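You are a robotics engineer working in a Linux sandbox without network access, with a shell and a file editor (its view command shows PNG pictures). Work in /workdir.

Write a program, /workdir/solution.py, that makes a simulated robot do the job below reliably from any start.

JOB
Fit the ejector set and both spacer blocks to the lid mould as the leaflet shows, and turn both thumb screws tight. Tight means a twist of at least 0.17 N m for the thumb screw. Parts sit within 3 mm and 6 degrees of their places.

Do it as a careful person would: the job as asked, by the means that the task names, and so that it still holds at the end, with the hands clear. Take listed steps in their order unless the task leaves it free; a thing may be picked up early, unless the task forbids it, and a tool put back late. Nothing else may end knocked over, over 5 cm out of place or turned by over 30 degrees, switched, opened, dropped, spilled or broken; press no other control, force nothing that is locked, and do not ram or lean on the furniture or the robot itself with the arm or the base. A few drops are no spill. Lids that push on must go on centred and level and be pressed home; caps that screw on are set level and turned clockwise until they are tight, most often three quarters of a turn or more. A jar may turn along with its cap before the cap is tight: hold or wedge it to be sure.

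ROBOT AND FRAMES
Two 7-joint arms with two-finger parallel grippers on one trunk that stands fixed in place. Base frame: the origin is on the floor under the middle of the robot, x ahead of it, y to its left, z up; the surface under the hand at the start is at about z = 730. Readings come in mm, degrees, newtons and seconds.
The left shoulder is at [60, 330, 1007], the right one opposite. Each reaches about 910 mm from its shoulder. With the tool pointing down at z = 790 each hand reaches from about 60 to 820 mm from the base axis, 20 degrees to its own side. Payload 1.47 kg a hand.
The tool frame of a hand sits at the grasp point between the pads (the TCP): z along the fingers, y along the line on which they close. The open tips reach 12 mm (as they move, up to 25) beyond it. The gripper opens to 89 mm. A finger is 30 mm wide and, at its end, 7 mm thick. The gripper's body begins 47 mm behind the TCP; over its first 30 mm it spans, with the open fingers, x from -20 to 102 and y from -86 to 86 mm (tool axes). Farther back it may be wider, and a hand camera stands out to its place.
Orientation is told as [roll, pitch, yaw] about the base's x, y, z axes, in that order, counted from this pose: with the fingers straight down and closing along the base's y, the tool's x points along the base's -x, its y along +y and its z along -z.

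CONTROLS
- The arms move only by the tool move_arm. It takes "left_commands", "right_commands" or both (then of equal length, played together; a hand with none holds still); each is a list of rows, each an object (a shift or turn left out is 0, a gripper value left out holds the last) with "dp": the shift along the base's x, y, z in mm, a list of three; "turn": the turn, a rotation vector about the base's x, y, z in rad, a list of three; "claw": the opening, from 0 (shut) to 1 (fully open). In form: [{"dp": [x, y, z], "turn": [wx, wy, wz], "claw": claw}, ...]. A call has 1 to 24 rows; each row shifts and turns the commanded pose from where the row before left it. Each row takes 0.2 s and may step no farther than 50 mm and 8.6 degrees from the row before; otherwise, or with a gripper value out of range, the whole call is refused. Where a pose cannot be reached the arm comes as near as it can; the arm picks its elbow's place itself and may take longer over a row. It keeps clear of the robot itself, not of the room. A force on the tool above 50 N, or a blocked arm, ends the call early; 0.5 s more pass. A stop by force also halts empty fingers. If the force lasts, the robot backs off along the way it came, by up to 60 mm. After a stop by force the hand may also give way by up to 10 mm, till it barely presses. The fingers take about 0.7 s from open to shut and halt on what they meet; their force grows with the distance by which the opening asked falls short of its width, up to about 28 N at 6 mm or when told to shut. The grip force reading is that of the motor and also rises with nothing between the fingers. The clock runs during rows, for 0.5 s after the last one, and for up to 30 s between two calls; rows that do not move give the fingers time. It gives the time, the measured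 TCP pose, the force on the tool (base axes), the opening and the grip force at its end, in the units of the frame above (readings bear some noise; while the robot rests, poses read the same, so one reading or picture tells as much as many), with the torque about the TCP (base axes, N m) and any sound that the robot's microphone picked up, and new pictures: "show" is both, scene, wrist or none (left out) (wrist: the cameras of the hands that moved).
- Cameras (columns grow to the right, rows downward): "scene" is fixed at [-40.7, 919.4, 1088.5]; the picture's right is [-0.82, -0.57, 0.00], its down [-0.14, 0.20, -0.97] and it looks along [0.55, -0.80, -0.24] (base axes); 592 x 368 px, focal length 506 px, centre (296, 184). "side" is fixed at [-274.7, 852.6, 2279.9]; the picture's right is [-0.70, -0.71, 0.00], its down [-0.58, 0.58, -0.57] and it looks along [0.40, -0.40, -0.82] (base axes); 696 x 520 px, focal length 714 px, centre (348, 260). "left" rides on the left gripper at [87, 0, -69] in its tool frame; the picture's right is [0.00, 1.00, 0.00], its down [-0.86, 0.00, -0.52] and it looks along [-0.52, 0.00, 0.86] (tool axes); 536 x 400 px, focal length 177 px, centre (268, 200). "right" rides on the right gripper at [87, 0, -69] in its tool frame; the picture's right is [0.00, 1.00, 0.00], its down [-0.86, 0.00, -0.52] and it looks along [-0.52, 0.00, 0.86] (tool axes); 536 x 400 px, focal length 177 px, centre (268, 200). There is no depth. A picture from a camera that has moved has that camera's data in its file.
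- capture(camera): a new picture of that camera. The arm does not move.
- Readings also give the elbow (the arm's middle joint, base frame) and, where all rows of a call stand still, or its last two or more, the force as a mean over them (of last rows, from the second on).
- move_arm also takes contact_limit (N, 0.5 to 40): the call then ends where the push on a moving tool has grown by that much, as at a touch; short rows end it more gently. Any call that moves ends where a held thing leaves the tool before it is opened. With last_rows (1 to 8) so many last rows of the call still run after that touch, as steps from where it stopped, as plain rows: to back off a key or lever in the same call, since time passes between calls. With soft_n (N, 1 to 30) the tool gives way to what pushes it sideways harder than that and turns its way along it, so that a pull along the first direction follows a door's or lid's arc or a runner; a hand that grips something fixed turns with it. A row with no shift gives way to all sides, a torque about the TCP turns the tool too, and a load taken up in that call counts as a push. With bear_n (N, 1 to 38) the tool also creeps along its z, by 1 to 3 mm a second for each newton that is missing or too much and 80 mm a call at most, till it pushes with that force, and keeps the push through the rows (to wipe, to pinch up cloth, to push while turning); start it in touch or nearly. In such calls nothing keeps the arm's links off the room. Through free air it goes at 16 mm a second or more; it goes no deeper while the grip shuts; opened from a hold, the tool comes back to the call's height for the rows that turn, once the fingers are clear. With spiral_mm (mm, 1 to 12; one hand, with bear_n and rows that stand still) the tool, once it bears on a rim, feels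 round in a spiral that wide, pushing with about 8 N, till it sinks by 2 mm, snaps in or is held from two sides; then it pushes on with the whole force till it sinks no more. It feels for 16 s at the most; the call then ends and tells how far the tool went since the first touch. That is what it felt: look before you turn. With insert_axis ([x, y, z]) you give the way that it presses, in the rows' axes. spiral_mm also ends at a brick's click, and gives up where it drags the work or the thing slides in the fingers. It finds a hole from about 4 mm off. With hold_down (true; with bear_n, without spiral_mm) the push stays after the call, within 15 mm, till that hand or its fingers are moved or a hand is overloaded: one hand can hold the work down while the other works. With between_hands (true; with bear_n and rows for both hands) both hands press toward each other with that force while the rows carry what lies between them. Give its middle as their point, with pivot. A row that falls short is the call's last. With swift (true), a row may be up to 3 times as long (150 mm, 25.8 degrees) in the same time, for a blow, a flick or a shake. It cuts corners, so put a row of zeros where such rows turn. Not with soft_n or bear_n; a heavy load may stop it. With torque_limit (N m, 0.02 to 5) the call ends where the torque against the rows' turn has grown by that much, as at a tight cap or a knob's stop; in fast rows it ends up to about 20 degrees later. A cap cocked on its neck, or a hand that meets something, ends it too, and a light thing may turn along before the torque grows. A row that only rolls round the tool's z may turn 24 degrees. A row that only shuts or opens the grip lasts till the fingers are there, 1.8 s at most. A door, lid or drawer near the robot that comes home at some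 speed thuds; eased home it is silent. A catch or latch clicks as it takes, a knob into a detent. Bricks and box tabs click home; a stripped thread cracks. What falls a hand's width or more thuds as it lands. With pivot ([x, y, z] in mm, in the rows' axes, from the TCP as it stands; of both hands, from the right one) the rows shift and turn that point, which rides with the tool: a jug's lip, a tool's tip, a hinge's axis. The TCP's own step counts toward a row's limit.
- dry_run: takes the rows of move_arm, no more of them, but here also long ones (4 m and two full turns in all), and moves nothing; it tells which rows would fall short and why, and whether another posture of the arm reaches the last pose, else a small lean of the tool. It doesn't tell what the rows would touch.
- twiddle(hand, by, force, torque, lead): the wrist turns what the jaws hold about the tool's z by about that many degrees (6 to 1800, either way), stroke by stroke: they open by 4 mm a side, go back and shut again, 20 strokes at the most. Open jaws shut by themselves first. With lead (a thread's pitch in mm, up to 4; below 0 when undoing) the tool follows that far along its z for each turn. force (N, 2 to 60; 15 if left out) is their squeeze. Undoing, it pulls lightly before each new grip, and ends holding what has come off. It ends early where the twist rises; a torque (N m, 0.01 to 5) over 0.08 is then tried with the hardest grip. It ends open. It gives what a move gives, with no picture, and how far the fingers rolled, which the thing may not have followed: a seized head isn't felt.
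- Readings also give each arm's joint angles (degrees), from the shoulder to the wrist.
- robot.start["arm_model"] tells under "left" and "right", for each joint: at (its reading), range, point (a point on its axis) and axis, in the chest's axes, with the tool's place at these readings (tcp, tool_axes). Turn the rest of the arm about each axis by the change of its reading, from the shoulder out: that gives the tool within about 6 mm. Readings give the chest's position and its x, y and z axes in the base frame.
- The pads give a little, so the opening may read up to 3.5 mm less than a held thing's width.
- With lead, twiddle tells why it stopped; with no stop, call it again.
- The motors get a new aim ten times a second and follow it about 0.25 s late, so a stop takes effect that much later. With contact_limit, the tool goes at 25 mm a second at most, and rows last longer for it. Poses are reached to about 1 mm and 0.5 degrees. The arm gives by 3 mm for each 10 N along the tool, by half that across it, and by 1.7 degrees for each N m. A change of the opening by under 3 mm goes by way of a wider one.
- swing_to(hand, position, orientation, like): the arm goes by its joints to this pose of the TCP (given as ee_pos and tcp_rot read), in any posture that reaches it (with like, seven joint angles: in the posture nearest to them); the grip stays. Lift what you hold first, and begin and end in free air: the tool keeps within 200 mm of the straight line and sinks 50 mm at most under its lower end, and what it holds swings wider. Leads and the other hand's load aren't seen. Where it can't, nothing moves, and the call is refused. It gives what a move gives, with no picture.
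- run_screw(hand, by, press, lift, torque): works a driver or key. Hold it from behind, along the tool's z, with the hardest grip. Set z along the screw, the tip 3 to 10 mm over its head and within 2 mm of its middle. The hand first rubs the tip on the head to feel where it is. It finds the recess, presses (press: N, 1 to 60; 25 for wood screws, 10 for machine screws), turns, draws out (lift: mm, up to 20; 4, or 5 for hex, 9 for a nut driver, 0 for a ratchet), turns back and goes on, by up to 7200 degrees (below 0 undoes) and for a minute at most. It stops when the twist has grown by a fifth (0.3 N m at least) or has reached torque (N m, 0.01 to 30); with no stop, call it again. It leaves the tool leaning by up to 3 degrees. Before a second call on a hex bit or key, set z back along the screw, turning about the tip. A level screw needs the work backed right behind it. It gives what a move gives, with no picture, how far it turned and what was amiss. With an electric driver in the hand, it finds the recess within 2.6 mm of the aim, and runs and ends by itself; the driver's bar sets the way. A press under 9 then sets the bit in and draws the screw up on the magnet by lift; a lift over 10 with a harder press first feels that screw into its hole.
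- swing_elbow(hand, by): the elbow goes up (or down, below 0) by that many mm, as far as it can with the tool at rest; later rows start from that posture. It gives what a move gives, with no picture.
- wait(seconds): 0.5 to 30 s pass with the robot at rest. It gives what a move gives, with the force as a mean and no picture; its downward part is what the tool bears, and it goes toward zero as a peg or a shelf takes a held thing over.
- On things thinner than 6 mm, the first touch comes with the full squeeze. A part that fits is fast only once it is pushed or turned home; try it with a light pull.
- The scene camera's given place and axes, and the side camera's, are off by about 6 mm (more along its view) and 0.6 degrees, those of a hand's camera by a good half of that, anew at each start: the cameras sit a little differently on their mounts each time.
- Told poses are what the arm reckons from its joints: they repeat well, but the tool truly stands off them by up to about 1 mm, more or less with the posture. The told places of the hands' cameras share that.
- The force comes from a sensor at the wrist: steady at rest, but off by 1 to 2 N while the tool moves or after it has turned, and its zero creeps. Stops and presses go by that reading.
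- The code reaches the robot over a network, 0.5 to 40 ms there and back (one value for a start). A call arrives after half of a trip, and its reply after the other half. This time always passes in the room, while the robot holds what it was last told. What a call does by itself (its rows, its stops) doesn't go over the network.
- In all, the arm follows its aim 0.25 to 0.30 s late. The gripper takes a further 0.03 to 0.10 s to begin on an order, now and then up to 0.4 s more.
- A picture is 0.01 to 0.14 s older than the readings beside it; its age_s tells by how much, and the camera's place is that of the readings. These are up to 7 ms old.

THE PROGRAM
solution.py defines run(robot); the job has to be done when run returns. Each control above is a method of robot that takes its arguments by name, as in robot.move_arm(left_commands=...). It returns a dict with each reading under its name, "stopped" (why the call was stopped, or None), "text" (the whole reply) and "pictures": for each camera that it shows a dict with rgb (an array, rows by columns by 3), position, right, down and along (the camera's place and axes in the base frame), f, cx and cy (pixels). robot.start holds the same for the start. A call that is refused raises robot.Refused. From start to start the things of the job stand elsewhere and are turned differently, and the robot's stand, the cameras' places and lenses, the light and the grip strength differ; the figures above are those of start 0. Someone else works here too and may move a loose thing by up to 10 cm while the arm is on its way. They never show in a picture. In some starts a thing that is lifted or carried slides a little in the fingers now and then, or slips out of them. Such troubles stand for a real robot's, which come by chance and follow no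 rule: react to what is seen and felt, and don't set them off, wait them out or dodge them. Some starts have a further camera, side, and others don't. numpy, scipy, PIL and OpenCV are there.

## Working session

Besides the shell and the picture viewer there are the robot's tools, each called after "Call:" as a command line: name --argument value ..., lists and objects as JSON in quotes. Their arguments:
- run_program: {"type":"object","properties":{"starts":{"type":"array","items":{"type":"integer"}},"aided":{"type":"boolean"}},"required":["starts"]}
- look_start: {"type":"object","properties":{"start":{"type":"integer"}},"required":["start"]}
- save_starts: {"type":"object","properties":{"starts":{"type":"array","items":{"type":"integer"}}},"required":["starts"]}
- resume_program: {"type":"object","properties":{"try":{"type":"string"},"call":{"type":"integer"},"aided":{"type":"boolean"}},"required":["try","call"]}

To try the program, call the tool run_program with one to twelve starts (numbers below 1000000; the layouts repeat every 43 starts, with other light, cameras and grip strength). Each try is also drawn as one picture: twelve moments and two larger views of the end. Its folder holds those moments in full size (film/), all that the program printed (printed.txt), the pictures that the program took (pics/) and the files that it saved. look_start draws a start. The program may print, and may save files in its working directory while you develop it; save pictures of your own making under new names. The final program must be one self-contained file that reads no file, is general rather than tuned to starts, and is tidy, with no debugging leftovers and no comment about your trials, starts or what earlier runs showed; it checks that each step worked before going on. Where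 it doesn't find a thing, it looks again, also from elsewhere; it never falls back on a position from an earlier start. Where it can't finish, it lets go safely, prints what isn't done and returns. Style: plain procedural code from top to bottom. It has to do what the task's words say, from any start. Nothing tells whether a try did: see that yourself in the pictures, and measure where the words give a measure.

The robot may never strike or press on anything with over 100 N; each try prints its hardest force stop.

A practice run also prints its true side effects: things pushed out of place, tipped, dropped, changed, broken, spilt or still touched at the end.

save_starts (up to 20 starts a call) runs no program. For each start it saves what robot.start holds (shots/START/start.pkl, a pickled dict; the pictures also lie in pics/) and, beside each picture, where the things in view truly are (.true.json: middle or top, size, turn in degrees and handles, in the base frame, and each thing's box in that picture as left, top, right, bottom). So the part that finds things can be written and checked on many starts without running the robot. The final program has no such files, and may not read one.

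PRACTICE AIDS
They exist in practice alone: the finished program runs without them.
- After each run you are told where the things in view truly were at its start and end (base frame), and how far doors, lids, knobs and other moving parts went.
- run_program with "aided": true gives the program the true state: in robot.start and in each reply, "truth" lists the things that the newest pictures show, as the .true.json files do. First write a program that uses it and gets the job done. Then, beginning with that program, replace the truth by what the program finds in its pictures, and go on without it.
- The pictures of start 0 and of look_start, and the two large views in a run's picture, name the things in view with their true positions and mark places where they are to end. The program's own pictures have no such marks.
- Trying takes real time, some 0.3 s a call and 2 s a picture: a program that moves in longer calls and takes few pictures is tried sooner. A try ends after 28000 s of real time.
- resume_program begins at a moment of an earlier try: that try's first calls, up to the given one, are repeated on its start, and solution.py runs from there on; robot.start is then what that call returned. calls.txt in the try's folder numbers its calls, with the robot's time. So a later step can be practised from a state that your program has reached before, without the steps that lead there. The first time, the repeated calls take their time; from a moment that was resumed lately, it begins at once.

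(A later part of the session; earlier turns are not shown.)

Call:
run_program --starts '[185029,976832,73446,744192,274373,227983,908341,961156,172221,427253,993446,694865]'

```text
start 185029: the program ran to its end; ended at 1088 s after 499 calls; force stops 0; side effects: none; picture: runs/033_start185029/film.png
truly, at the start (base frame, mm): pin plate middle [598.0, 375.0, 756.0], turned -90.0 degrees; back plate middle [598.0, -165.0, 756.0], turned -90.0 degrees; guide pillar middle [393.0, -87.0, 777.0], turned -90.0 degrees; spring sleeve middle [356.0, 460.0, 752.0], turned 96.0 degrees; spacer block middle [434.0, 432.0, 766.0], turned -86.0 degrees; guide pillar middle [393.0, -137.0, 777.0], turned -90.0 degrees; spring sleeve middle [356.0, 258.0, 752.0], turned 64.0 degrees; spacer block middle [488.0, -165.0, 766.0], turned -88.0 degrees; ejector pin middle [393.0, 444.0, 778.0], turned -90.0 degrees; ejector pin middle [393.0, 398.0, 778.0], turned -90.0 degrees; ejector pin middle [393.0, 352.0, 778.0], turned -90.0 degrees; ejector pin middle [393.0, 306.0, 778.0], turned -90.0 degrees; thumb screw middle [393.0, -189.0, 768.0], turned -90.0 degrees; thumb screw middle [393.0, -243.0, 768.0], turned -90.0 degrees; lid mould middle [548.0, 105.0, 774.0], turned -90.0 degrees; mould kit board middle [508.0, 105.0, 748.0], turned -90.0 degrees
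truly, at the end (base frame, mm): pin plate middle [548.0, 106.0, 819.0], turned -91.0 degrees; back plate middle [548.0, 106.0, 829.0], turned -91.0 degrees; guide pillar middle [549.0, 183.0, 807.0], turned -96.0 degrees; spring sleeve middle [547.0, 27.0, 804.0], turned 90.0 degrees; spacer block middle [486.0, 105.0, 818.0], turned -90.0 degrees; guide pillar middle [547.0, 27.0, 807.0], turned -87.0 degrees; spring sleeve middle [549.0, 183.0, 804.0], turned 67.0 degrees; spacer block middle [610.0, 105.0, 818.0], turned -90.0 degrees; ejector pin middle [523.0, 154.0, 788.0], turned -77.0 degrees; ejector pin middle [522.0, 58.0, 788.0], turned -107.0 degrees; ejector pin middle [575.0, 153.0, 788.0], turned -86.0 degrees; ejector pin middle [573.0, 57.0, 788.0], turned -87.0 degrees; thumb screw middle [549.0, 144.0, 838.0], turned 58.0 degrees; thumb screw middle [547.0, 68.0, 838.0], turned 56.0 degrees; reject base with a missing corner middle [220.0, 810.0, 861.0], turned 98.0 degrees
the thumb screw is tight: it bears 0.29 N m
the thumb screw is tight: it bears 0.33 N m

start 976832: the program ran to its end; ended at 1254 s after 521 calls; force stops 0; side effects: none; picture: runs/033_start976832/film.png
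truly, at the start (base frame, mm): pin plate middle [548.0, 325.0, 756.0], turned -90.0 degrees; back plate middle [548.0, -215.0, 756.0], turned -90.0 degrees; guide pillar middle [343.0, -137.0, 777.0], turned -90.0 degrees; spring sleeve middle [357.0, 52.0, 752.0], turned -80.0 degrees; spacer block middle [437.0, 302.0, 766.0], turned 89.0 degrees; guide pillar middle [343.0, -187.0, 777.0], turned -90.0 degrees; spring sleeve middle [256.0, -262.0, 742.0], turned 106.0 degrees; spacer block middle [438.0, -215.0, 766.0], turned -88.0 degrees; ejector pin middle [343.0, 394.0, 778.0], turned -90.0 degrees; ejector pin middle [343.0, 348.0, 778.0], turned -90.0 degrees; ejector pin middle [343.0, 302.0, 778.0], turned -90.0 degrees; ejector pin middle [343.0, 256.0, 778.0], turned -90.0 degrees; thumb screw middle [343.0, -239.0, 768.0], turned -90.0 degrees; thumb screw middle [343.0, -293.0, 768.0], turned -90.0 degrees; lid mould middle [498.0, 55.0, 774.0], turned -90.0 degrees; mould kit board middle [458.0, 55.0, 748.0], turned -90.0 degrees
truly, at the end (base frame, mm): pin plate middle [498.0, 56.0, 819.0], turned -92.0 degrees; back plate middle [498.0, 56.0, 829.0], turned -92.0 degrees; guide pillar middle [499.0, 133.0, 807.0], turned -105.0 degrees; spring sleeve middle [499.0, 134.0, 804.0], turned -76.0 degrees; spacer block middle [560.0, 55.0, 818.0], turned 90.0 degrees; guide pillar middle [497.0, -23.0, 807.0], turned -76.0 degrees; spring sleeve middle [497.0, -23.0, 804.0], turned -24.0 degrees; spacer block middle [436.0, 55.0, 818.0], turned -90.0 degrees; ejector pin middle [472.0, 104.0, 788.0], turned -89.0 degrees; ejector pin middle [471.0, 8.0, 788.0], turned -88.0 degrees; ejector pin middle [525.0, 103.0, 788.0], turned -94.0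 degrees; ejector pin middle [523.0, 7.0, 788.0], turned -94.0 degrees; thumb screw middle [499.0, 94.0, 838.0], turned 10.0 degrees; thumb screw middle [497.0, 18.0, 838.0], turned 57.0 degrees; reject base with a missing corner middle [170.0, 760.0, 861.0], turned 98.0 degrees
the thumb screw is tight: it bears 0.30 N m
the thumb screw is tight: it bears 0.28 N m

start 73446: the program ran to its end; ended at 1087 s after 499 calls; force stops 0; side effects: none; picture: runs/033_start73446/film.png
truly, at the start (base frame, mm): pin plate middle [498.0, 275.0, 756.0], turned -90.0 degrees; back plate middle [498.0, -265.0, 756.0], turned -90.0 degrees; guide pillar middle [293.0, -187.0, 777.0], turned -90.0 degrees; spring sleeve middle [240.0, 352.0, 752.0], turned -113.0 degrees; spacer block middle [388.0, 275.0, 766.0], turned -92.0 degrees; guide pillar middle [293.0, -237.0, 777.0], turned -90.0 degrees; spring sleeve middle [258.0, -76.0, 752.0], turned 21.0 degrees; spacer block middle [419.0, -370.0, 766.0], turned 85.0 degrees; ejector pin middle [293.0, 344.0, 778.0], turned -90.0 degrees; ejector pin middle [293.0, 298.0, 778.0], turned -90.0 degrees; ejector pin middle [293.0, 252.0, 778.0], turned -90.0 degrees; ejector pin middle [293.0, 206.0, 778.0], turned -90.0 degrees; thumb screw middle [293.0, -289.0, 768.0], turned -90.0 degrees; thumb screw middle [293.0, -343.0, 768.0], turned -90.0 degrees; lid mould middle [448.0, 5.0, 774.0], turned -90.0 degrees; mould kit board middle [408.0, 5.0, 748.0], turned -90.0 degrees
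truly, at the end (base frame, mm): pin plate middle [448.0, 5.0, 819.0], turned -91.0 degrees; back plate middle [448.0, 5.0, 829.0], turned -91.0 degrees; guide pillar middle [449.0, 83.0, 807.0], turned -92.0 degrees; spring sleeve middle [447.0, -73.0, 804.0], turned -122.0 degrees; spacer block middle [510.0, 5.0, 818.0], turned -90.0 degrees; guide pillar middle [447.0, -73.0, 807.0], turned -86.0 degrees; spring sleeve middle [448.0, 83.0, 804.0], turned 26.0 degrees; spacer block middle [386.0, 5.0, 818.0], turned 90.0 degrees; ejector pin middle [423.0, 53.0, 788.0], turned -92.0 degrees; ejector pin middle [422.0, -43.0, 788.0], turned -91.0 degrees; ejector pin middle [475.0, 53.0, 788.0], turned -89.0 degrees; ejector pin middle [473.0, -43.0, 788.0], turned -95.0 degrees; thumb screw middle [449.0, 43.0, 838.0], turned 55.0 degrees; thumb screw middle [447.0, -33.0, 838.0], turned 55.0 degrees; reject base with a missing corner middle [120.0, 710.0, 861.0], turned 98.0 degrees
the thumb screw is tight: it bears 0.30 N m
the thumb screw is tight: it bears 0.29 N m

start 744192: the program ran to its end; ended at 1669 s after 769 calls; force stops 0; side effects: none; picture: runs/033_start744192/film.png
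truly, at the start (base frame, mm): pin plate middle [598.0, 225.0, 756.0], turned -90.0 degrees; back plate middle [598.0, -315.0, 756.0], turned -90.0 degrees; guide pillar middle [393.0, -237.0, 777.0], turned -90.0 degrees; spring sleeve middle [358.0, -196.0, 752.0], turned -100.0 degrees; spacer block middle [523.0, 334.0, 766.0], turned -82.0 degrees; guide pillar middle [393.0, -287.0, 777.0], turned -90.0 degrees; spring sleeve middle [320.0, 136.0, 740.0], turned 178.0 degrees; spacer block middle [504.0, -416.0, 766.0], turned 94.0 degrees; ejector pin middle [393.0, 294.0, 778.0], turned -90.0 degrees; ejector pin middle [393.0, 248.0, 778.0], turned -90.0 degrees; ejector pin middle [393.0, 202.0, 778.0], turned -90.0 degrees; ejector pin middle [393.0, 156.0, 778.0], turned -90.0 degrees; thumb screw middle [393.0, -339.0, 768.0], turned -90.0 degrees; thumb screw middle [393.0, -393.0, 768.0], turned -90.0 degrees; lid mould middle [548.0, -45.0, 774.0], turned -90.0 degrees; mould kit board middle [508.0, -45.0, 748.0], turned -90.0 degrees
truly, at the end (base frame, mm): pin plate middle [548.0, -45.0, 819.0], turned -91.0 degrees; back plate middle [548.0, -44.0, 829.0], turned -91.0 degrees; guide pillar middle [549.0, 33.0, 807.0], turned -92.0 degrees; spring sleeve middle [547.0, -123.0, 804.0], turned -99.0 degrees; spacer block middle [487.0, -45.0, 818.0], turned -90.0 degrees; guide pillar middle [547.0, -123.0, 807.0], turned -89.0 degrees; spring sleeve middle [548.0, 33.0, 804.0], turned -175.0 degrees; spacer block middle [610.0, -45.0, 818.0], turned 90.0 degrees; ejector pin middle [523.0, 4.0, 788.0], turned -96.0 degrees; ejector pin middle [522.0, -92.0, 788.0], turned -91.0 degrees; ejector pin middle [575.0, 3.0, 788.0], turned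 -137.0 degrees; ejector pin middle [573.0, -93.0, 788.0], turned -68.0 degrees; thumb screw middle [549.0, -7.0, 838.0], turned 106.0 degrees; thumb screw middle [547.0, -83.0, 838.0], turned 82.0 degrees; reject base with a missing corner middle [220.0, 660.0, 861.0], turned 98.0 degrees; ribbed case lid middle [70.0, 690.0, 864.0], turned -7.0 degrees
the spring sleeve left the fingers; trying again
the thumb screw left the fingers; trying again
the thumb screw is tight: it bears 0.27 N m
the thumb screw left the fingers; trying again
the thumb screw is tight: it bears 0.29 N m
the spacer block left the fingers; trying again

start 274373: the program ran to its end; ended at 1298 s after 591 calls; force stops 0; side effects: none; picture: runs/033_start274373/film.png
truly, at the start (base frame, mm): pin plate middle [598.0, 325.0, 756.0], turned -90.0 degrees; back plate middle [598.0, -215.0, 756.0], turned -90.0 degrees; guide pillar middle [393.0, -137.0, 777.0], turned -90.0 degrees; spring sleeve middle [442.0, 248.0, 752.0], turned -126.0 degrees; spacer block middle [343.0, 300.0, 766.0], turned 78.0 degrees; guide pillar middle [393.0, -187.0, 777.0], turned -90.0 degrees; spring sleeve middle [366.0, 153.0, 752.0], turned 84.0 degrees; spacer block middle [546.0, -85.0, 766.0], turned 179.0 degrees; ejector pin middle [393.0, 394.0, 778.0], turned -90.0 degrees; ejector pin middle [393.0, 348.0, 778.0], turned -90.0 degrees; ejector pin middle [393.0, 302.0, 778.0], turned -90.0 degrees; ejector pin middle [393.0, 256.0, 778.0], turned -90.0 degrees; thumb screw middle [393.0, -239.0, 768.0], turned -90.0 degrees; thumb screw middle [393.0, -293.0, 768.0], turned -90.0 degrees; lid mould middle [548.0, 55.0, 774.0], turned -90.0 degrees; mould kit board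 middle [508.0, 55.0, 748.0], turned -90.0 degrees
truly, at the end (base frame, mm): pin plate middle [548.0, 55.0, 819.0], turned -91.0 degrees; back plate middle [548.0, 55.0, 829.0], turned -91.0 degrees; guide pillar middle [549.0, 133.0, 807.0], turned -92.0 degrees; spring sleeve middle [548.0, 133.0, 804.0], turned -125.0 degrees; spacer block middle [486.0, 55.0, 818.0], turned 90.0 degrees; guide pillar middle [547.0, -23.0, 807.0], turned -92.0 degrees; spring sleeve middle [548.0, -23.0, 804.0], turned 81.0 degrees; spacer block middle [610.0, 56.0, 818.0], turned -90.0 degrees; ejector pin middle [523.0, 104.0, 788.0], turned -99.0 degrees; ejector pin middle [521.0, 8.0, 788.0], turned -76.0 degrees; ejector pin middle [575.0, 103.0, 788.0], turned -87.0 degrees; ejector pin middle [573.0, 7.0, 788.0], turned -95.0 degrees; thumb screw middle [549.0, 93.0, 838.0], turned 60.0 degrees; thumb screw middle [547.0, 17.0, 838.0], turned 58.0 degrees; reject base with a missing corner middle [220.0, 760.0, 861.0], turned 98.0 degrees
the thumb screw left the fingers; trying again
the thumb screw is tight: it bears 0.27 N m
the thumb screw is tight: it bears 0.30 N m
the spacer block cannot be taken as it lay; trying again
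the spacer block cannot be taken as it lay; trying again

start 227983: the program ran to its end; ended at 1084 s after 513 calls; force stops 0; side effects: none; picture: runs/033_start227983/film.png
truly, at the start (base frame, mm): pin plate middle [598.0, 375.0, 756.0], turned -90.0 degrees; back plate middle [598.0, -165.0, 756.0], turned -90.0 degrees; guide pillar middle [393.0, -87.0, 777.0], turned -90.0 degrees; spring sleeve middle [344.0, -34.0, 752.0], turned -123.0 degrees; spacer block middle [498.0, 437.0, 766.0], turned 104.0 degrees; guide pillar middle [393.0, -137.0, 777.0], turned -90.0 degrees; spring sleeve middle [320.0, -221.0, 740.0], turned -178.0 degrees; spacer block middle [511.0, -214.0, 766.0], turned -89.0 degrees; ejector pin middle [393.0, 444.0, 778.0], turned -90.0 degrees; ejector pin middle [393.0, 398.0, 778.0], turned -90.0 degrees; ejector pin middle [393.0, 352.0, 778.0], turned -90.0 degrees; ejector pin middle [393.0, 306.0, 778.0], turned -90.0 degrees; thumb screw middle [393.0, -189.0, 768.0], turned -90.0 degrees; thumb screw middle [393.0, -243.0, 768.0], turned -90.0 degrees; lid mould middle [548.0, 105.0, 774.0], turned -90.0 degrees; mould kit board middle [508.0, 105.0, 748.0], turned -90.0 degrees
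truly, at the end (base frame, mm): pin plate middle [548.0, 106.0, 819.0], turned -91.0 degrees; back plate middle [548.0, 106.0, 829.0], turned -91.0 degrees; guide pillar middle [549.0, 184.0, 807.0], turned -91.0 degrees; spring sleeve middle [548.0, 184.0, 804.0], turned -129.0 degrees; spacer block middle [486.0, 105.0, 818.0], turned 90.0 degrees; guide pillar middle [547.0, 27.0, 807.0], turned -76.0 degrees; spring sleeve middle [547.0, 27.0, 804.0], turned 179.0 degrees; spacer block middle [610.0, 106.0, 818.0], turned -90.0 degrees; ejector pin middle [523.0, 154.0, 788.0], turned -95.0 degrees; ejector pin middle [521.0, 58.0, 788.0], turned -86.0 degrees; ejector pin middle [575.0, 153.0, 788.0], turned -92.0 degrees; ejector pin middle [573.0, 57.0, 788.0], turned -79.0 degrees; thumb screw middle [549.0, 144.0, 838.0], turned 61.0 degrees; thumb screw middle [547.0, 68.0, 838.0], turned 57.0 degrees; reject base with a missing corner middle [220.0, 810.0, 861.0], turned 98.0 degrees
the thumb screw is tight: it bears 0.30 N m
the thumb screw is tight: it bears 0.32 N m

start 908341: the program ran to its end; ended at 1088 s after 512 calls; force stops 0; side effects: none; picture: runs/033_start908341/film.png
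truly, at the start (base frame, mm): pin plate middle [598.0, 325.0, 756.0], turned -90.0 degrees; back plate middle [598.0, -215.0, 756.0], turned -90.0 degrees; guide pillar middle [393.0, -137.0, 777.0], turned -90.0 degrees; spring sleeve middle [347.0, 102.0, 752.0], turned 45.0 degrees; spacer block middle [410.0, 212.0, 766.0], turned 4.0 degrees; guide pillar middle [393.0, -187.0, 777.0], turned -90.0 degrees; spring sleeve middle [341.0, -157.0, 752.0], turned 115.0 degrees; spacer block middle [467.0, -288.0, 766.0], turned 105.0 degrees; ejector pin middle [393.0, 394.0, 778.0], turned -90.0 degrees; ejector pin middle [393.0, 348.0, 778.0], turned -90.0 degrees; ejector pin middle [393.0, 302.0, 778.0], turned -90.0 degrees; ejector pin middle [393.0, 256.0, 778.0], turned -90.0 degrees; thumb screw middle [393.0, -239.0, 768.0], turned -90.0 degrees; thumb screw middle [393.0, -293.0, 768.0], turned -90.0 degrees; lid mould middle [548.0, 55.0, 774.0], turned -90.0 degrees; mould kit board middle [508.0, 55.0, 748.0], turned -90.0 degrees
truly, at the end (base frame, mm): pin plate middle [548.0, 55.0, 819.0], turned -91.0 degrees; back plate middle [548.0, 55.0, 829.0], turned -91.0 degrees; guide pillar middle [549.0, 133.0, 807.0], turned -93.0 degrees; spring sleeve middle [549.0, 134.0, 804.0], turned 39.0 degrees; spacer block middle [610.0, 55.0, 818.0], turned -90.0 degrees; guide pillar middle [547.0, -23.0, 807.0], turned -93.0 degrees; spring sleeve middle [548.0, -23.0, 804.0], turned 121.0 degrees; spacer block middle [486.0, 56.0, 818.0], turned 90.0 degrees; ejector pin middle [523.0, 104.0, 788.0], turned -85.0 degrees; ejector pin middle [522.0, 8.0, 788.0], turned -88.0 degrees; ejector pin middle [575.0, 103.0, 788.0], turned -76.0 degrees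; ejector pin middle [573.0, 7.0, 788.0], turned -105.0 degrees; thumb screw middle [549.0, 93.0, 838.0], turned 59.0 degrees; thumb screw middle [547.0, 17.0, 838.0], turned 58.0 degrees; reject base with a missing corner middle [220.0, 760.0, 861.0], turned 98.0 degrees; ribbed case lid middle [70.0, 790.0, 864.0], turned -7.0 degrees
the thumb screw is tight: it bears 0.29 N m
the thumb screw is tight: it bears 0.30 N m

start 961156: the program ran to its end; ended at 1102 s after 510 calls; force stops 0; side effects: none; picture: runs/033_start961156/film.png
truly, at the start (base frame, mm): pin plate middle [698.0, 225.0, 756.0], turned -90.0 degrees; back plate middle [698.0, -315.0, 756.0], turned -90.0 degrees; guide pillar middle [493.0, -237.0, 777.0], turned -90.0 degrees; spring sleeve middle [447.0, -260.0, 752.0], turned -150.0 degrees; spacer block middle [506.0, 363.0, 766.0], turned -159.0 degrees; guide pillar middle [493.0, -287.0, 777.0], turned -90.0 degrees; spring sleeve middle [567.0, 158.0, 752.0], turned 137.0 degrees; spacer block middle [480.0, -60.0, 766.0], turned -94.0 degrees; ejector pin middle [493.0, 294.0, 778.0], turned -90.0 degrees; ejector pin middle [493.0, 248.0, 778.0], turned -90.0 degrees; ejector pin middle [493.0, 202.0, 778.0], turned -90.0 degrees; ejector pin middle [493.0, 156.0, 778.0], turned -90.0 degrees; thumb screw middle [493.0, -339.0, 768.0], turned -90.0 degrees; thumb screw middle [493.0, -393.0, 768.0], turned -90.0 degrees; lid mould middle [648.0, -45.0, 774.0], turned -90.0 degrees; mould kit board middle [608.0, -45.0, 748.0], turned -90.0 degrees
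truly, at the end (base frame, mm): pin plate middle [648.0, -44.0, 819.0], turned -91.0 degrees; back plate middle [648.0, -44.0, 829.0], turned -91.0 degrees; guide pillar middle [649.0, 33.0, 807.0], turned -85.0 degrees; spring sleeve middle [647.0, -123.0, 804.0], turned -158.0 degrees; spacer block middle [586.0, -45.0, 818.0], turned 90.0 degrees; guide pillar middle [647.0, -123.0, 807.0], turned -90.0 degrees; spring sleeve middle [648.0, 34.0, 804.0], turned 145.0 degrees; spacer block middle [710.0, -45.0, 818.0], turned -90.0 degrees; ejector pin middle [623.0, 4.0, 788.0], turned -92.0 degrees; ejector pin middle [622.0, -92.0, 788.0], turned -86.0 degrees; ejector pin middle [675.0, 3.0, 788.0], turned -90.0 degrees; ejector pin middle [673.0, -93.0, 788.0], turned -91.0 degrees; thumb screw middle [649.0, -6.0, 838.0], turned 65.0 degrees; thumb screw middle [647.0, -82.0, 838.0], turned 55.0 degrees; reject base with a missing corner middle [320.0, 660.0, 861.0], turned 98.0 degrees; ribbed case lid middle [170.0, 690.0, 864.0], turned -7.0 degrees
the thumb screw is tight: it bears 0.27 N m
the thumb screw is tight: it bears 0.30 N m

start 172221: the program ran to its end; ended at 1110 s after 509 calls; force stops 0; side effects: none; picture: runs/033_start172221/film.png
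truly, at the start (base frame, mm): pin plate middle [598.0, 375.0, 756.0], turned -90.0 degrees; back plate middle [598.0, -165.0, 756.0], turned -90.0 degrees; guide pillar middle [393.0, -87.0, 777.0], turned -90.0 degrees; spring sleeve middle [406.0, -16.0, 752.0], turned 149.0 degrees; spacer block middle [452.0, 485.0, 766.0], turned -95.0 degrees; guide pillar middle [393.0, -137.0, 777.0], turned -90.0 degrees; spring sleeve middle [436.0, 295.0, 752.0], turned 171.0 degrees; spacer block middle [433.0, -325.0, 766.0], turned 20.0 degrees; ejector pin middle [393.0, 444.0, 778.0], turned -90.0 degrees; ejector pin middle [393.0, 398.0, 778.0], turned -90.0 degrees; ejector pin middle [393.0, 352.0, 778.0], turned -90.0 degrees; ejector pin middle [393.0, 306.0, 778.0], turned -90.0 degrees; thumb screw middle [393.0, -189.0, 768.0], turned -90.0 degrees; thumb screw middle [393.0, -243.0, 768.0], turned -90.0 degrees; lid mould middle [548.0, 105.0, 774.0], turned -90.0 degrees; mould kit board middle [508.0, 105.0, 748.0], turned -90.0 degrees
truly, at the end (base frame, mm): pin plate middle [548.0, 104.0, 819.0], turned -91.0 degrees; back plate middle [548.0, 105.0, 829.0], turned -91.0 degrees; guide pillar middle [549.0, 183.0, 807.0], turned -92.0 degrees; spring sleeve middle [548.0, 27.0, 804.0], turned 147.0 degrees; spacer block middle [610.0, 106.0, 818.0], turned -90.0 degrees; guide pillar middle [547.0, 27.0, 807.0], turned -86.0 degrees; spring sleeve middle [549.0, 184.0, 804.0], turned 171.0 degrees; spacer block middle [486.0, 106.0, 818.0], turned 90.0 degrees; ejector pin middle [523.0, 153.0, 788.0], turned -91.0 degrees; ejector pin middle [522.0, 57.0, 788.0], turned -94.0 degrees; ejector pin middle [575.0, 153.0, 788.0], turned -93.0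 degrees; ejector pin middle [573.0, 57.0, 788.0], turned -94.0 degrees; thumb screw middle [549.0, 142.0, 838.0], turned 60.0 degrees; thumb screw middle [547.0, 66.0, 838.0], turned 58.0 degrees; reject base with a missing corner middle [220.0, 810.0, 861.0], turned 98.0 degrees
the thumb screw is tight: it bears 0.27 N m
the thumb screw is tight: it bears 0.29 N m

start 427253: the program ran to its end; ended at 1762 s after 832 calls; force stops 0; side effects: none; picture: runs/033_start427253/film.png
truly, at the start (base frame, mm): pin plate middle [548.0, 375.0, 756.0], turned -90.0 degrees; back plate middle [548.0, -165.0, 756.0], turned -90.0 degrees; guide pillar middle [343.0, -87.0, 777.0], turned -90.0 degrees; spring sleeve middle [313.0, 9.0, 752.0], turned 31.0 degrees; spacer block middle [392.0, 510.0, 766.0], turned -167.0 degrees; guide pillar middle [343.0, -137.0, 777.0], turned -90.0 degrees; spring sleeve middle [313.0, 71.0, 752.0], turned 15.0 degrees; spacer block middle [306.0, -214.0, 766.0], turned 90.0 degrees; ejector pin middle [343.0, 444.0, 778.0], turned -90.0 degrees; ejector pin middle [343.0, 398.0, 778.0], turned -90.0 degrees; ejector pin middle [343.0, 352.0, 778.0], turned -90.0 degrees; ejector pin middle [343.0, 306.0, 778.0], turned -90.0 degrees; thumb screw middle [343.0, -189.0, 768.0], turned -90.0 degrees; thumb screw middle [343.0, -243.0, 768.0], turned -90.0 degrees; lid mould middle [498.0, 105.0, 774.0], turned -90.0 degrees; mould kit board middle [458.0, 105.0, 748.0], turned -90.0 degrees
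truly, at the end (base frame, mm): pin plate middle [498.0, 105.0, 819.0], turned -91.0 degrees; back plate middle [498.0, 105.0, 829.0], turned -91.0 degrees; guide pillar middle [499.0, 183.0, 807.0], turned -100.0 degrees; spring sleeve middle [497.0, 26.0, 804.0], turned 31.0 degrees; spacer block middle [436.0, 105.0, 818.0], turned 90.0 degrees; guide pillar middle [497.0, 27.0, 807.0], turned -92.0 degrees; spring sleeve middle [499.0, 183.0, 804.0], turned 9.0 degrees; spacer block middle [560.0, 104.0, 818.0], turned 90.0 degrees; ejector pin middle [473.0, 153.0, 788.0], turned -88.0 degrees; ejector pin middle [472.0, 57.0, 788.0], turned -96.0 degrees; ejector pin middle [525.0, 153.0, 788.0], turned -99.0 degrees; ejector pin middle [523.0, 57.0, 788.0], turned -46.0 degrees; thumb screw middle [499.0, 143.0, 838.0], turned 62.0 degrees; thumb screw middle [498.0, 67.0, 838.0], turned 101.0 degrees; reject base with a missing corner middle [170.0, 810.0, 861.0], turned 98.0 degrees
the guide pillar left the fingers; trying again
the thumb screw is tight: it bears 0.27 N m
the thumb screw left the fingers; trying again
the thumb screw is tight: it bears 0.27 N m
the spacer block left the fingers; trying again

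start 993446: the program ran to its end; ended at 1132 s after 541 calls; force stops 0; side effects: none; picture: runs/033_start993446/film.png
truly, at the start (base frame, mm): pin plate middle [648.0, 225.0, 756.0], turned -90.0 degrees; back plate middle [648.0, -315.0, 756.0], turned -90.0 degrees; guide pillar middle [443.0, -237.0, 777.0], turned -90.0 degrees; spring sleeve middle [376.0, -244.0, 740.0], turned -21.0 degrees; spacer block middle [526.0, 191.0, 766.0], turned -114.0 degrees; guide pillar middle [443.0, -287.0, 777.0], turned -90.0 degrees; spring sleeve middle [372.0, -168.0, 740.0], turned 143.0 degrees; spacer block middle [533.0, -297.0, 766.0], turned -83.0 degrees; ejector pin middle [443.0, 294.0, 778.0], turned -90.0 degrees; ejector pin middle [443.0, 248.0, 778.0], turned -90.0 degrees; ejector pin middle [443.0, 202.0, 778.0], turned -90.0 degrees; ejector pin middle [443.0, 156.0, 778.0], turned -90.0 degrees; thumb screw middle [443.0, -339.0, 768.0], turned -90.0 degrees; thumb screw middle [443.0, -393.0, 768.0], turned -90.0 degrees; lid mould middle [598.0, -45.0, 774.0], turned -90.0 degrees; mould kit board middle [558.0, -45.0, 748.0], turned -90.0 degrees
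truly, at the end (base frame, mm): pin plate middle [598.0, -45.0, 819.0], turned -91.0 degrees; back plate middle [598.0, -45.0, 829.0], turned -91.0 degrees; guide pillar middle [599.0, 33.0, 807.0], turned -89.0 degrees; spring sleeve middle [598.0, -123.0, 804.0], turned -25.0 degrees; spacer block middle [660.0, -45.0, 818.0], turned -90.0 degrees; guide pillar middle [597.0, -123.0, 807.0], turned -91.0 degrees; spring sleeve middle [598.0, 33.0, 804.0], turned 78.0 degrees; spacer block middle [537.0, -45.0, 818.0], turned -90.0 degrees; ejector pin middle [573.0, 4.0, 788.0], turned -96.0 degrees; ejector pin middle [572.0, -92.0, 788.0], turned -91.0 degrees; ejector pin middle [625.0, 3.0, 788.0], turned -105.0 degrees; ejector pin middle [624.0, -93.0, 788.0], turned -87.0 degrees; thumb screw middle [599.0, -7.0, 838.0], turned 59.0 degrees; thumb screw middle [597.0, -83.0, 838.0], turned 55.0 degrees; reject base with a missing corner middle [270.0, 660.0, 861.0], turned 98.0 degrees
the thumb screw is tight: it bears 0.28 N m
the thumb screw is tight: it bears 0.28 N m

start 694865: the program ran to its end; ended at 1079 s after 503 calls; force stops 0; side effects: none; picture: runs/033_start694865/film.png
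truly, at the start (base frame, mm): pin plate middle [598.0, 275.0, 756.0], turned -90.0 degrees; back plate middle [598.0, -265.0, 756.0], turned -90.0 degrees; guide pillar middle [393.0, -187.0, 777.0], turned -90.0 degrees; spring sleeve middle [406.0, 21.0, 752.0], turned 11.0 degrees; spacer block middle [347.0, 77.0, 766.0], turned -99.0 degrees; guide pillar middle [393.0, -237.0, 777.0], turned -90.0 degrees; spring sleeve middle [444.0, 185.0, 752.0], turned -103.0 degrees; spacer block middle [418.0, -448.0, 764.0], turned -159.0 degrees; ejector pin middle [393.0, 344.0, 778.0], turned -90.0 degrees; ejector pin middle [393.0, 298.0, 778.0], turned -90.0 degrees; ejector pin middle [393.0, 252.0, 778.0], turned -90.0 degrees; ejector pin middle [393.0, 206.0, 778.0], turned -90.0 degrees; thumb screw middle [393.0, -289.0, 768.0], turned -90.0 degrees; thumb screw middle [393.0, -343.0, 768.0], turned -90.0 degrees; lid mould middle [548.0, 5.0, 774.0], turned -90.0 degrees; mould kit board middle [508.0, 5.0, 748.0], turned -90.0 degrees
truly, at the end (base frame, mm): pin plate middle [548.0, 5.0, 819.0], turned -91.0 degrees; back plate middle [547.0, 5.0, 829.0], turned -91.0 degrees; guide pillar middle [549.0, 83.0, 807.0], turned -90.0 degrees; spring sleeve middle [548.0, -72.0, 804.0], turned 11.0 degrees; spacer block middle [610.0, 5.0, 818.0], turned -90.0 degrees; guide pillar middle [547.0, -73.0, 807.0], turned -87.0 degrees; spring sleeve middle [548.0, 83.0, 804.0], turned -99.0 degrees; spacer block middle [486.0, 5.0, 818.0], turned -90.0 degrees; ejector pin middle [523.0, 53.0, 788.0], turned -89.0 degrees; ejector pin middle [522.0, -43.0, 788.0], turned -86.0 degrees; ejector pin middle [575.0, 53.0, 788.0], turned -92.0 degrees;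 ejector pin middle [573.0, -43.0, 788.0], turned -112.0 degrees; thumb screw middle [549.0, 43.0, 838.0], turned 61.0 degrees; thumb screw middle [547.0, -33.0, 838.0], turned 59.0 degrees; reject base with a missing corner middle [220.0, 710.0, 861.0], turned 98.0 degrees; ribbed case lid middle [70.0, 740.0, 864.0], turned -7.0 degrees
the thumb screw is tight: it bears 0.30 N m
the thumb screw is tight: it bears 0.30 N m
```

```bash
cd /workdir; cmp solution.py /tmp/final_v3.py && echo same; ls runs/033_start976832 runs/033_start976832/film; grep -n -i twiddle runs/033_start976832/calls.txt | cut -c1-260; grep -l -i -E 'crack|strip' runs/033_*/calls.txt runs/033_*/printed.txt; echo ---; grep -n -E '#' solution.py | grep -v -- '-----' | cut -c1-160; grep -n -E 'open\(|pickle|imwrite|np\.(save|load)|truth|sleep' solution.py; awk 'length>120' solution.py | wc -l
python3 - <<'E'
import glob
from PIL import Image, ImageDraw
ds=sorted(glob.glob('/workdir/runs/033_*'))
W=Image.new('RGB',(1600,1200))
for i,d in enumerate(ds):
    ps=sorted([p for p in glob.glob(d+'/pics/*') if p.endswith(('png','jpg')) and ('left' in p or 'right' in p)])
    im=Image.open(ps[-1]).convert('RGB').crop((118,20,418,320)).resize((400,400),Image.LANCZOS)
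    ImageDraw.Draw(im).text((4,4),d.split('start')[-1],fill='yellow')
    W.paste(im,(i%4*400,i//4*400))
W.save('/workdir/dev/ends033.png')
E
```

```text
same
runs/033_start976832:
calls.txt
film
film.png
pics
printed.txt
solution.py

runs/033_start976832/film:
00_0s.png
01_37s.png
02_58s.png
03_96s.png
04_171s.png
05_243s.png
06_338s.png
07_474s.png
08_658s.png
09_926s.png
10_1084s.png
11_1254s.png
416:416 925.8 s twiddle
417:417 981.6 s twiddle
453:453 1083.8 s twiddle
454:454 1138.8 s twiddle
---
31:# A finger and its links, as (thickness from the pad's face, half width, from and to how far behind the tip).
48:# Solids are (round or not, x, y, half size in x, half size in y, lowest z, highest z).
50:    (False, 100, 0, 345, 590, -50, -BOARD_THICKNESS),                       # table
51:    (False, -40, 0, 170, 440, -BOARD_THICKNESS, 0),                         # board
52:    (False, 125, 0, 5, 440, 0, 24),                                         # its rail
53:    (False, 0, 0, 75, 115, 0, MOULD_TOP),                                   # mould
54:    (False, -155, 270, 13, 89, 0, 22),                                      # rack of the pins
55:    (False, -155, -270, 13, 98, 0, 22),                                     # rack of pillars and screws
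56:    *[(False, 50, y, 35, 5, 0, 9) for y in (-333, -207, 207, 333)],         # battens under the plates
59:# The range of x in which a falling part is neither near the table's edge nor over the trench behind the mould.
68:# In the leaflet's order.
69:# stores: where the kit keeps such parts.  spots, level: where they belong.
70:# travel: the way down from first meeting their counterpart.  mates: their points that must line up.
71:# holds: for fitting, best first, as (height on the part, width there, reach of the finger tips past it).
72:# other holds: further ones, for getting them out of a tight spot.
73:# drops: heights over their place from which they may slide home by themselves.
74:# rests: turns about their y in which they come to lie.  asides: turns about y and x for laying them down.
123:# In N m: what is aimed at, and what leaves room for the sensor's noise over the 0.17 asked for.
133:# For each round of a search: how many guesses are kept, how far they are varied, how much the edges are blurred.
940:            # Unlike the edge of a table or of a shadow, a lying rod does not go on beyond its ends.
0
```

View /workdir/runs/033_start976832/film.png

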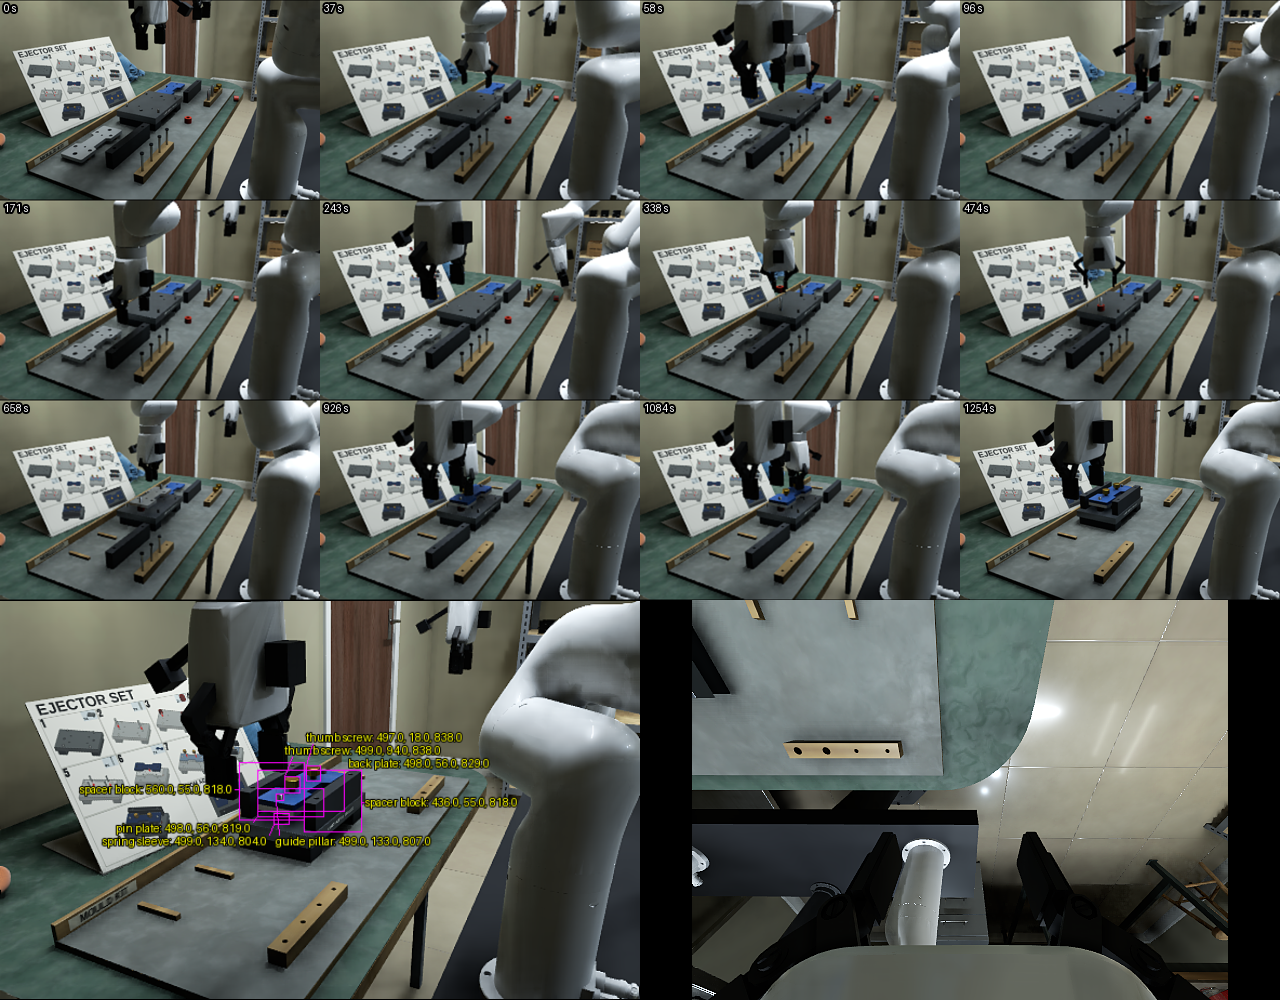

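View /workdir/dev/ends033.png

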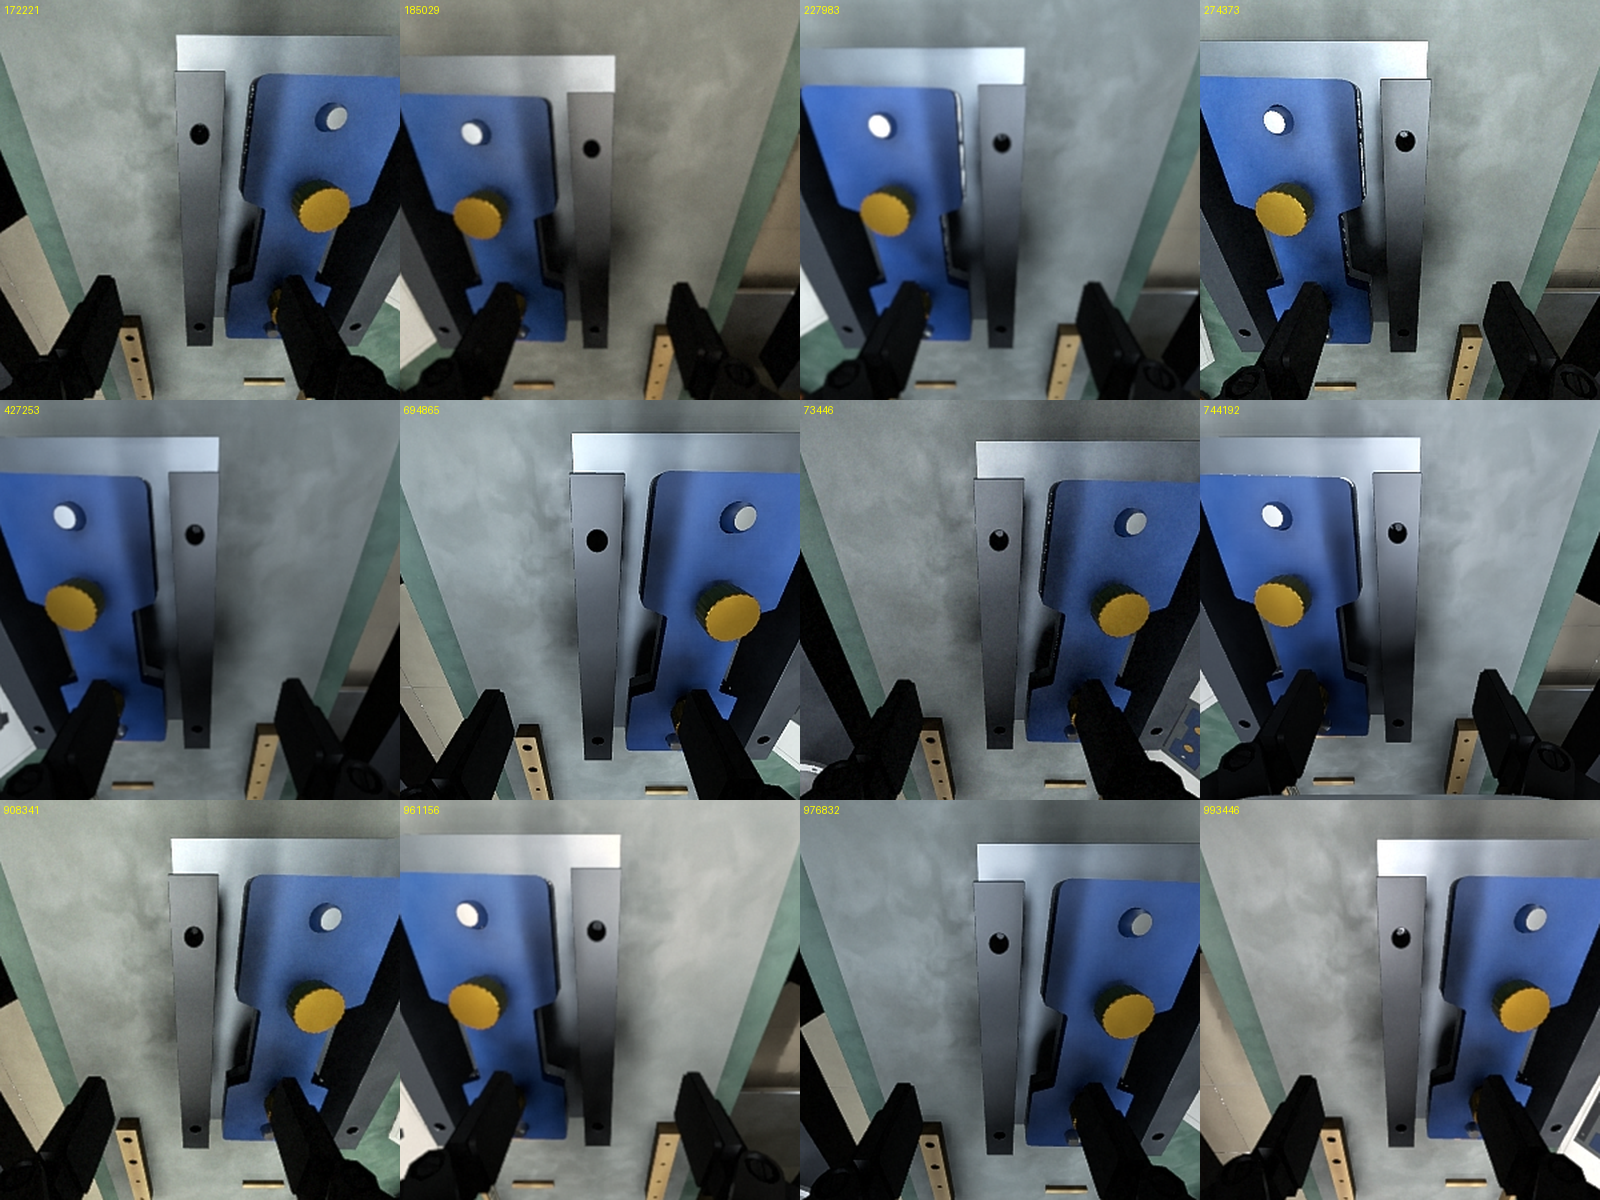

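```bash
cd /workdir; cmp solution.py runs/033_start976832/solution.py && echo "tested file is the final file"; grep -c "left the fingers" runs/033_*/printed.txt; cat runs/033_*/printed.txt | sort | uniq -c
```

```text
tested file is the final file
runs/033_start172221/printed.txt:0
runs/033_start185029/printed.txt:0
runs/033_start227983/printed.txt:0
runs/033_start274373/printed.txt:1
runs/033_start427253/printed.txt:3
runs/033_start694865/printed.txt:0
runs/033_start73446/printed.txt:0
runs/033_start744192/printed.txt:4
runs/033_start908341/printed.txt:0
runs/033_start961156/printed.txt:0
runs/033_start976832/printed.txt:0
runs/033_start993446/printed.txt:0
      1 the guide pillar left the fingers; trying again
      2 the spacer block cannot be taken as it lay; trying again
      2 the spacer block left the fingers; trying again
      1 the spring sleeve left the fingers; trying again
      6 the thumb screw is tight: it bears 0.27 N m
      3 the thumb screw is tight: it bears 0.28 N m
      5 the thumb screw is tight: it bears 0.29 N m
      8 the thumb screw is tight: it bears 0.30 N m
      1 the thumb screw is tight: it bears 0.32 N m
      1 the thumb screw is tight: it bears 0.33 N m
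      4 the thumb screw left the fingers; trying again
```

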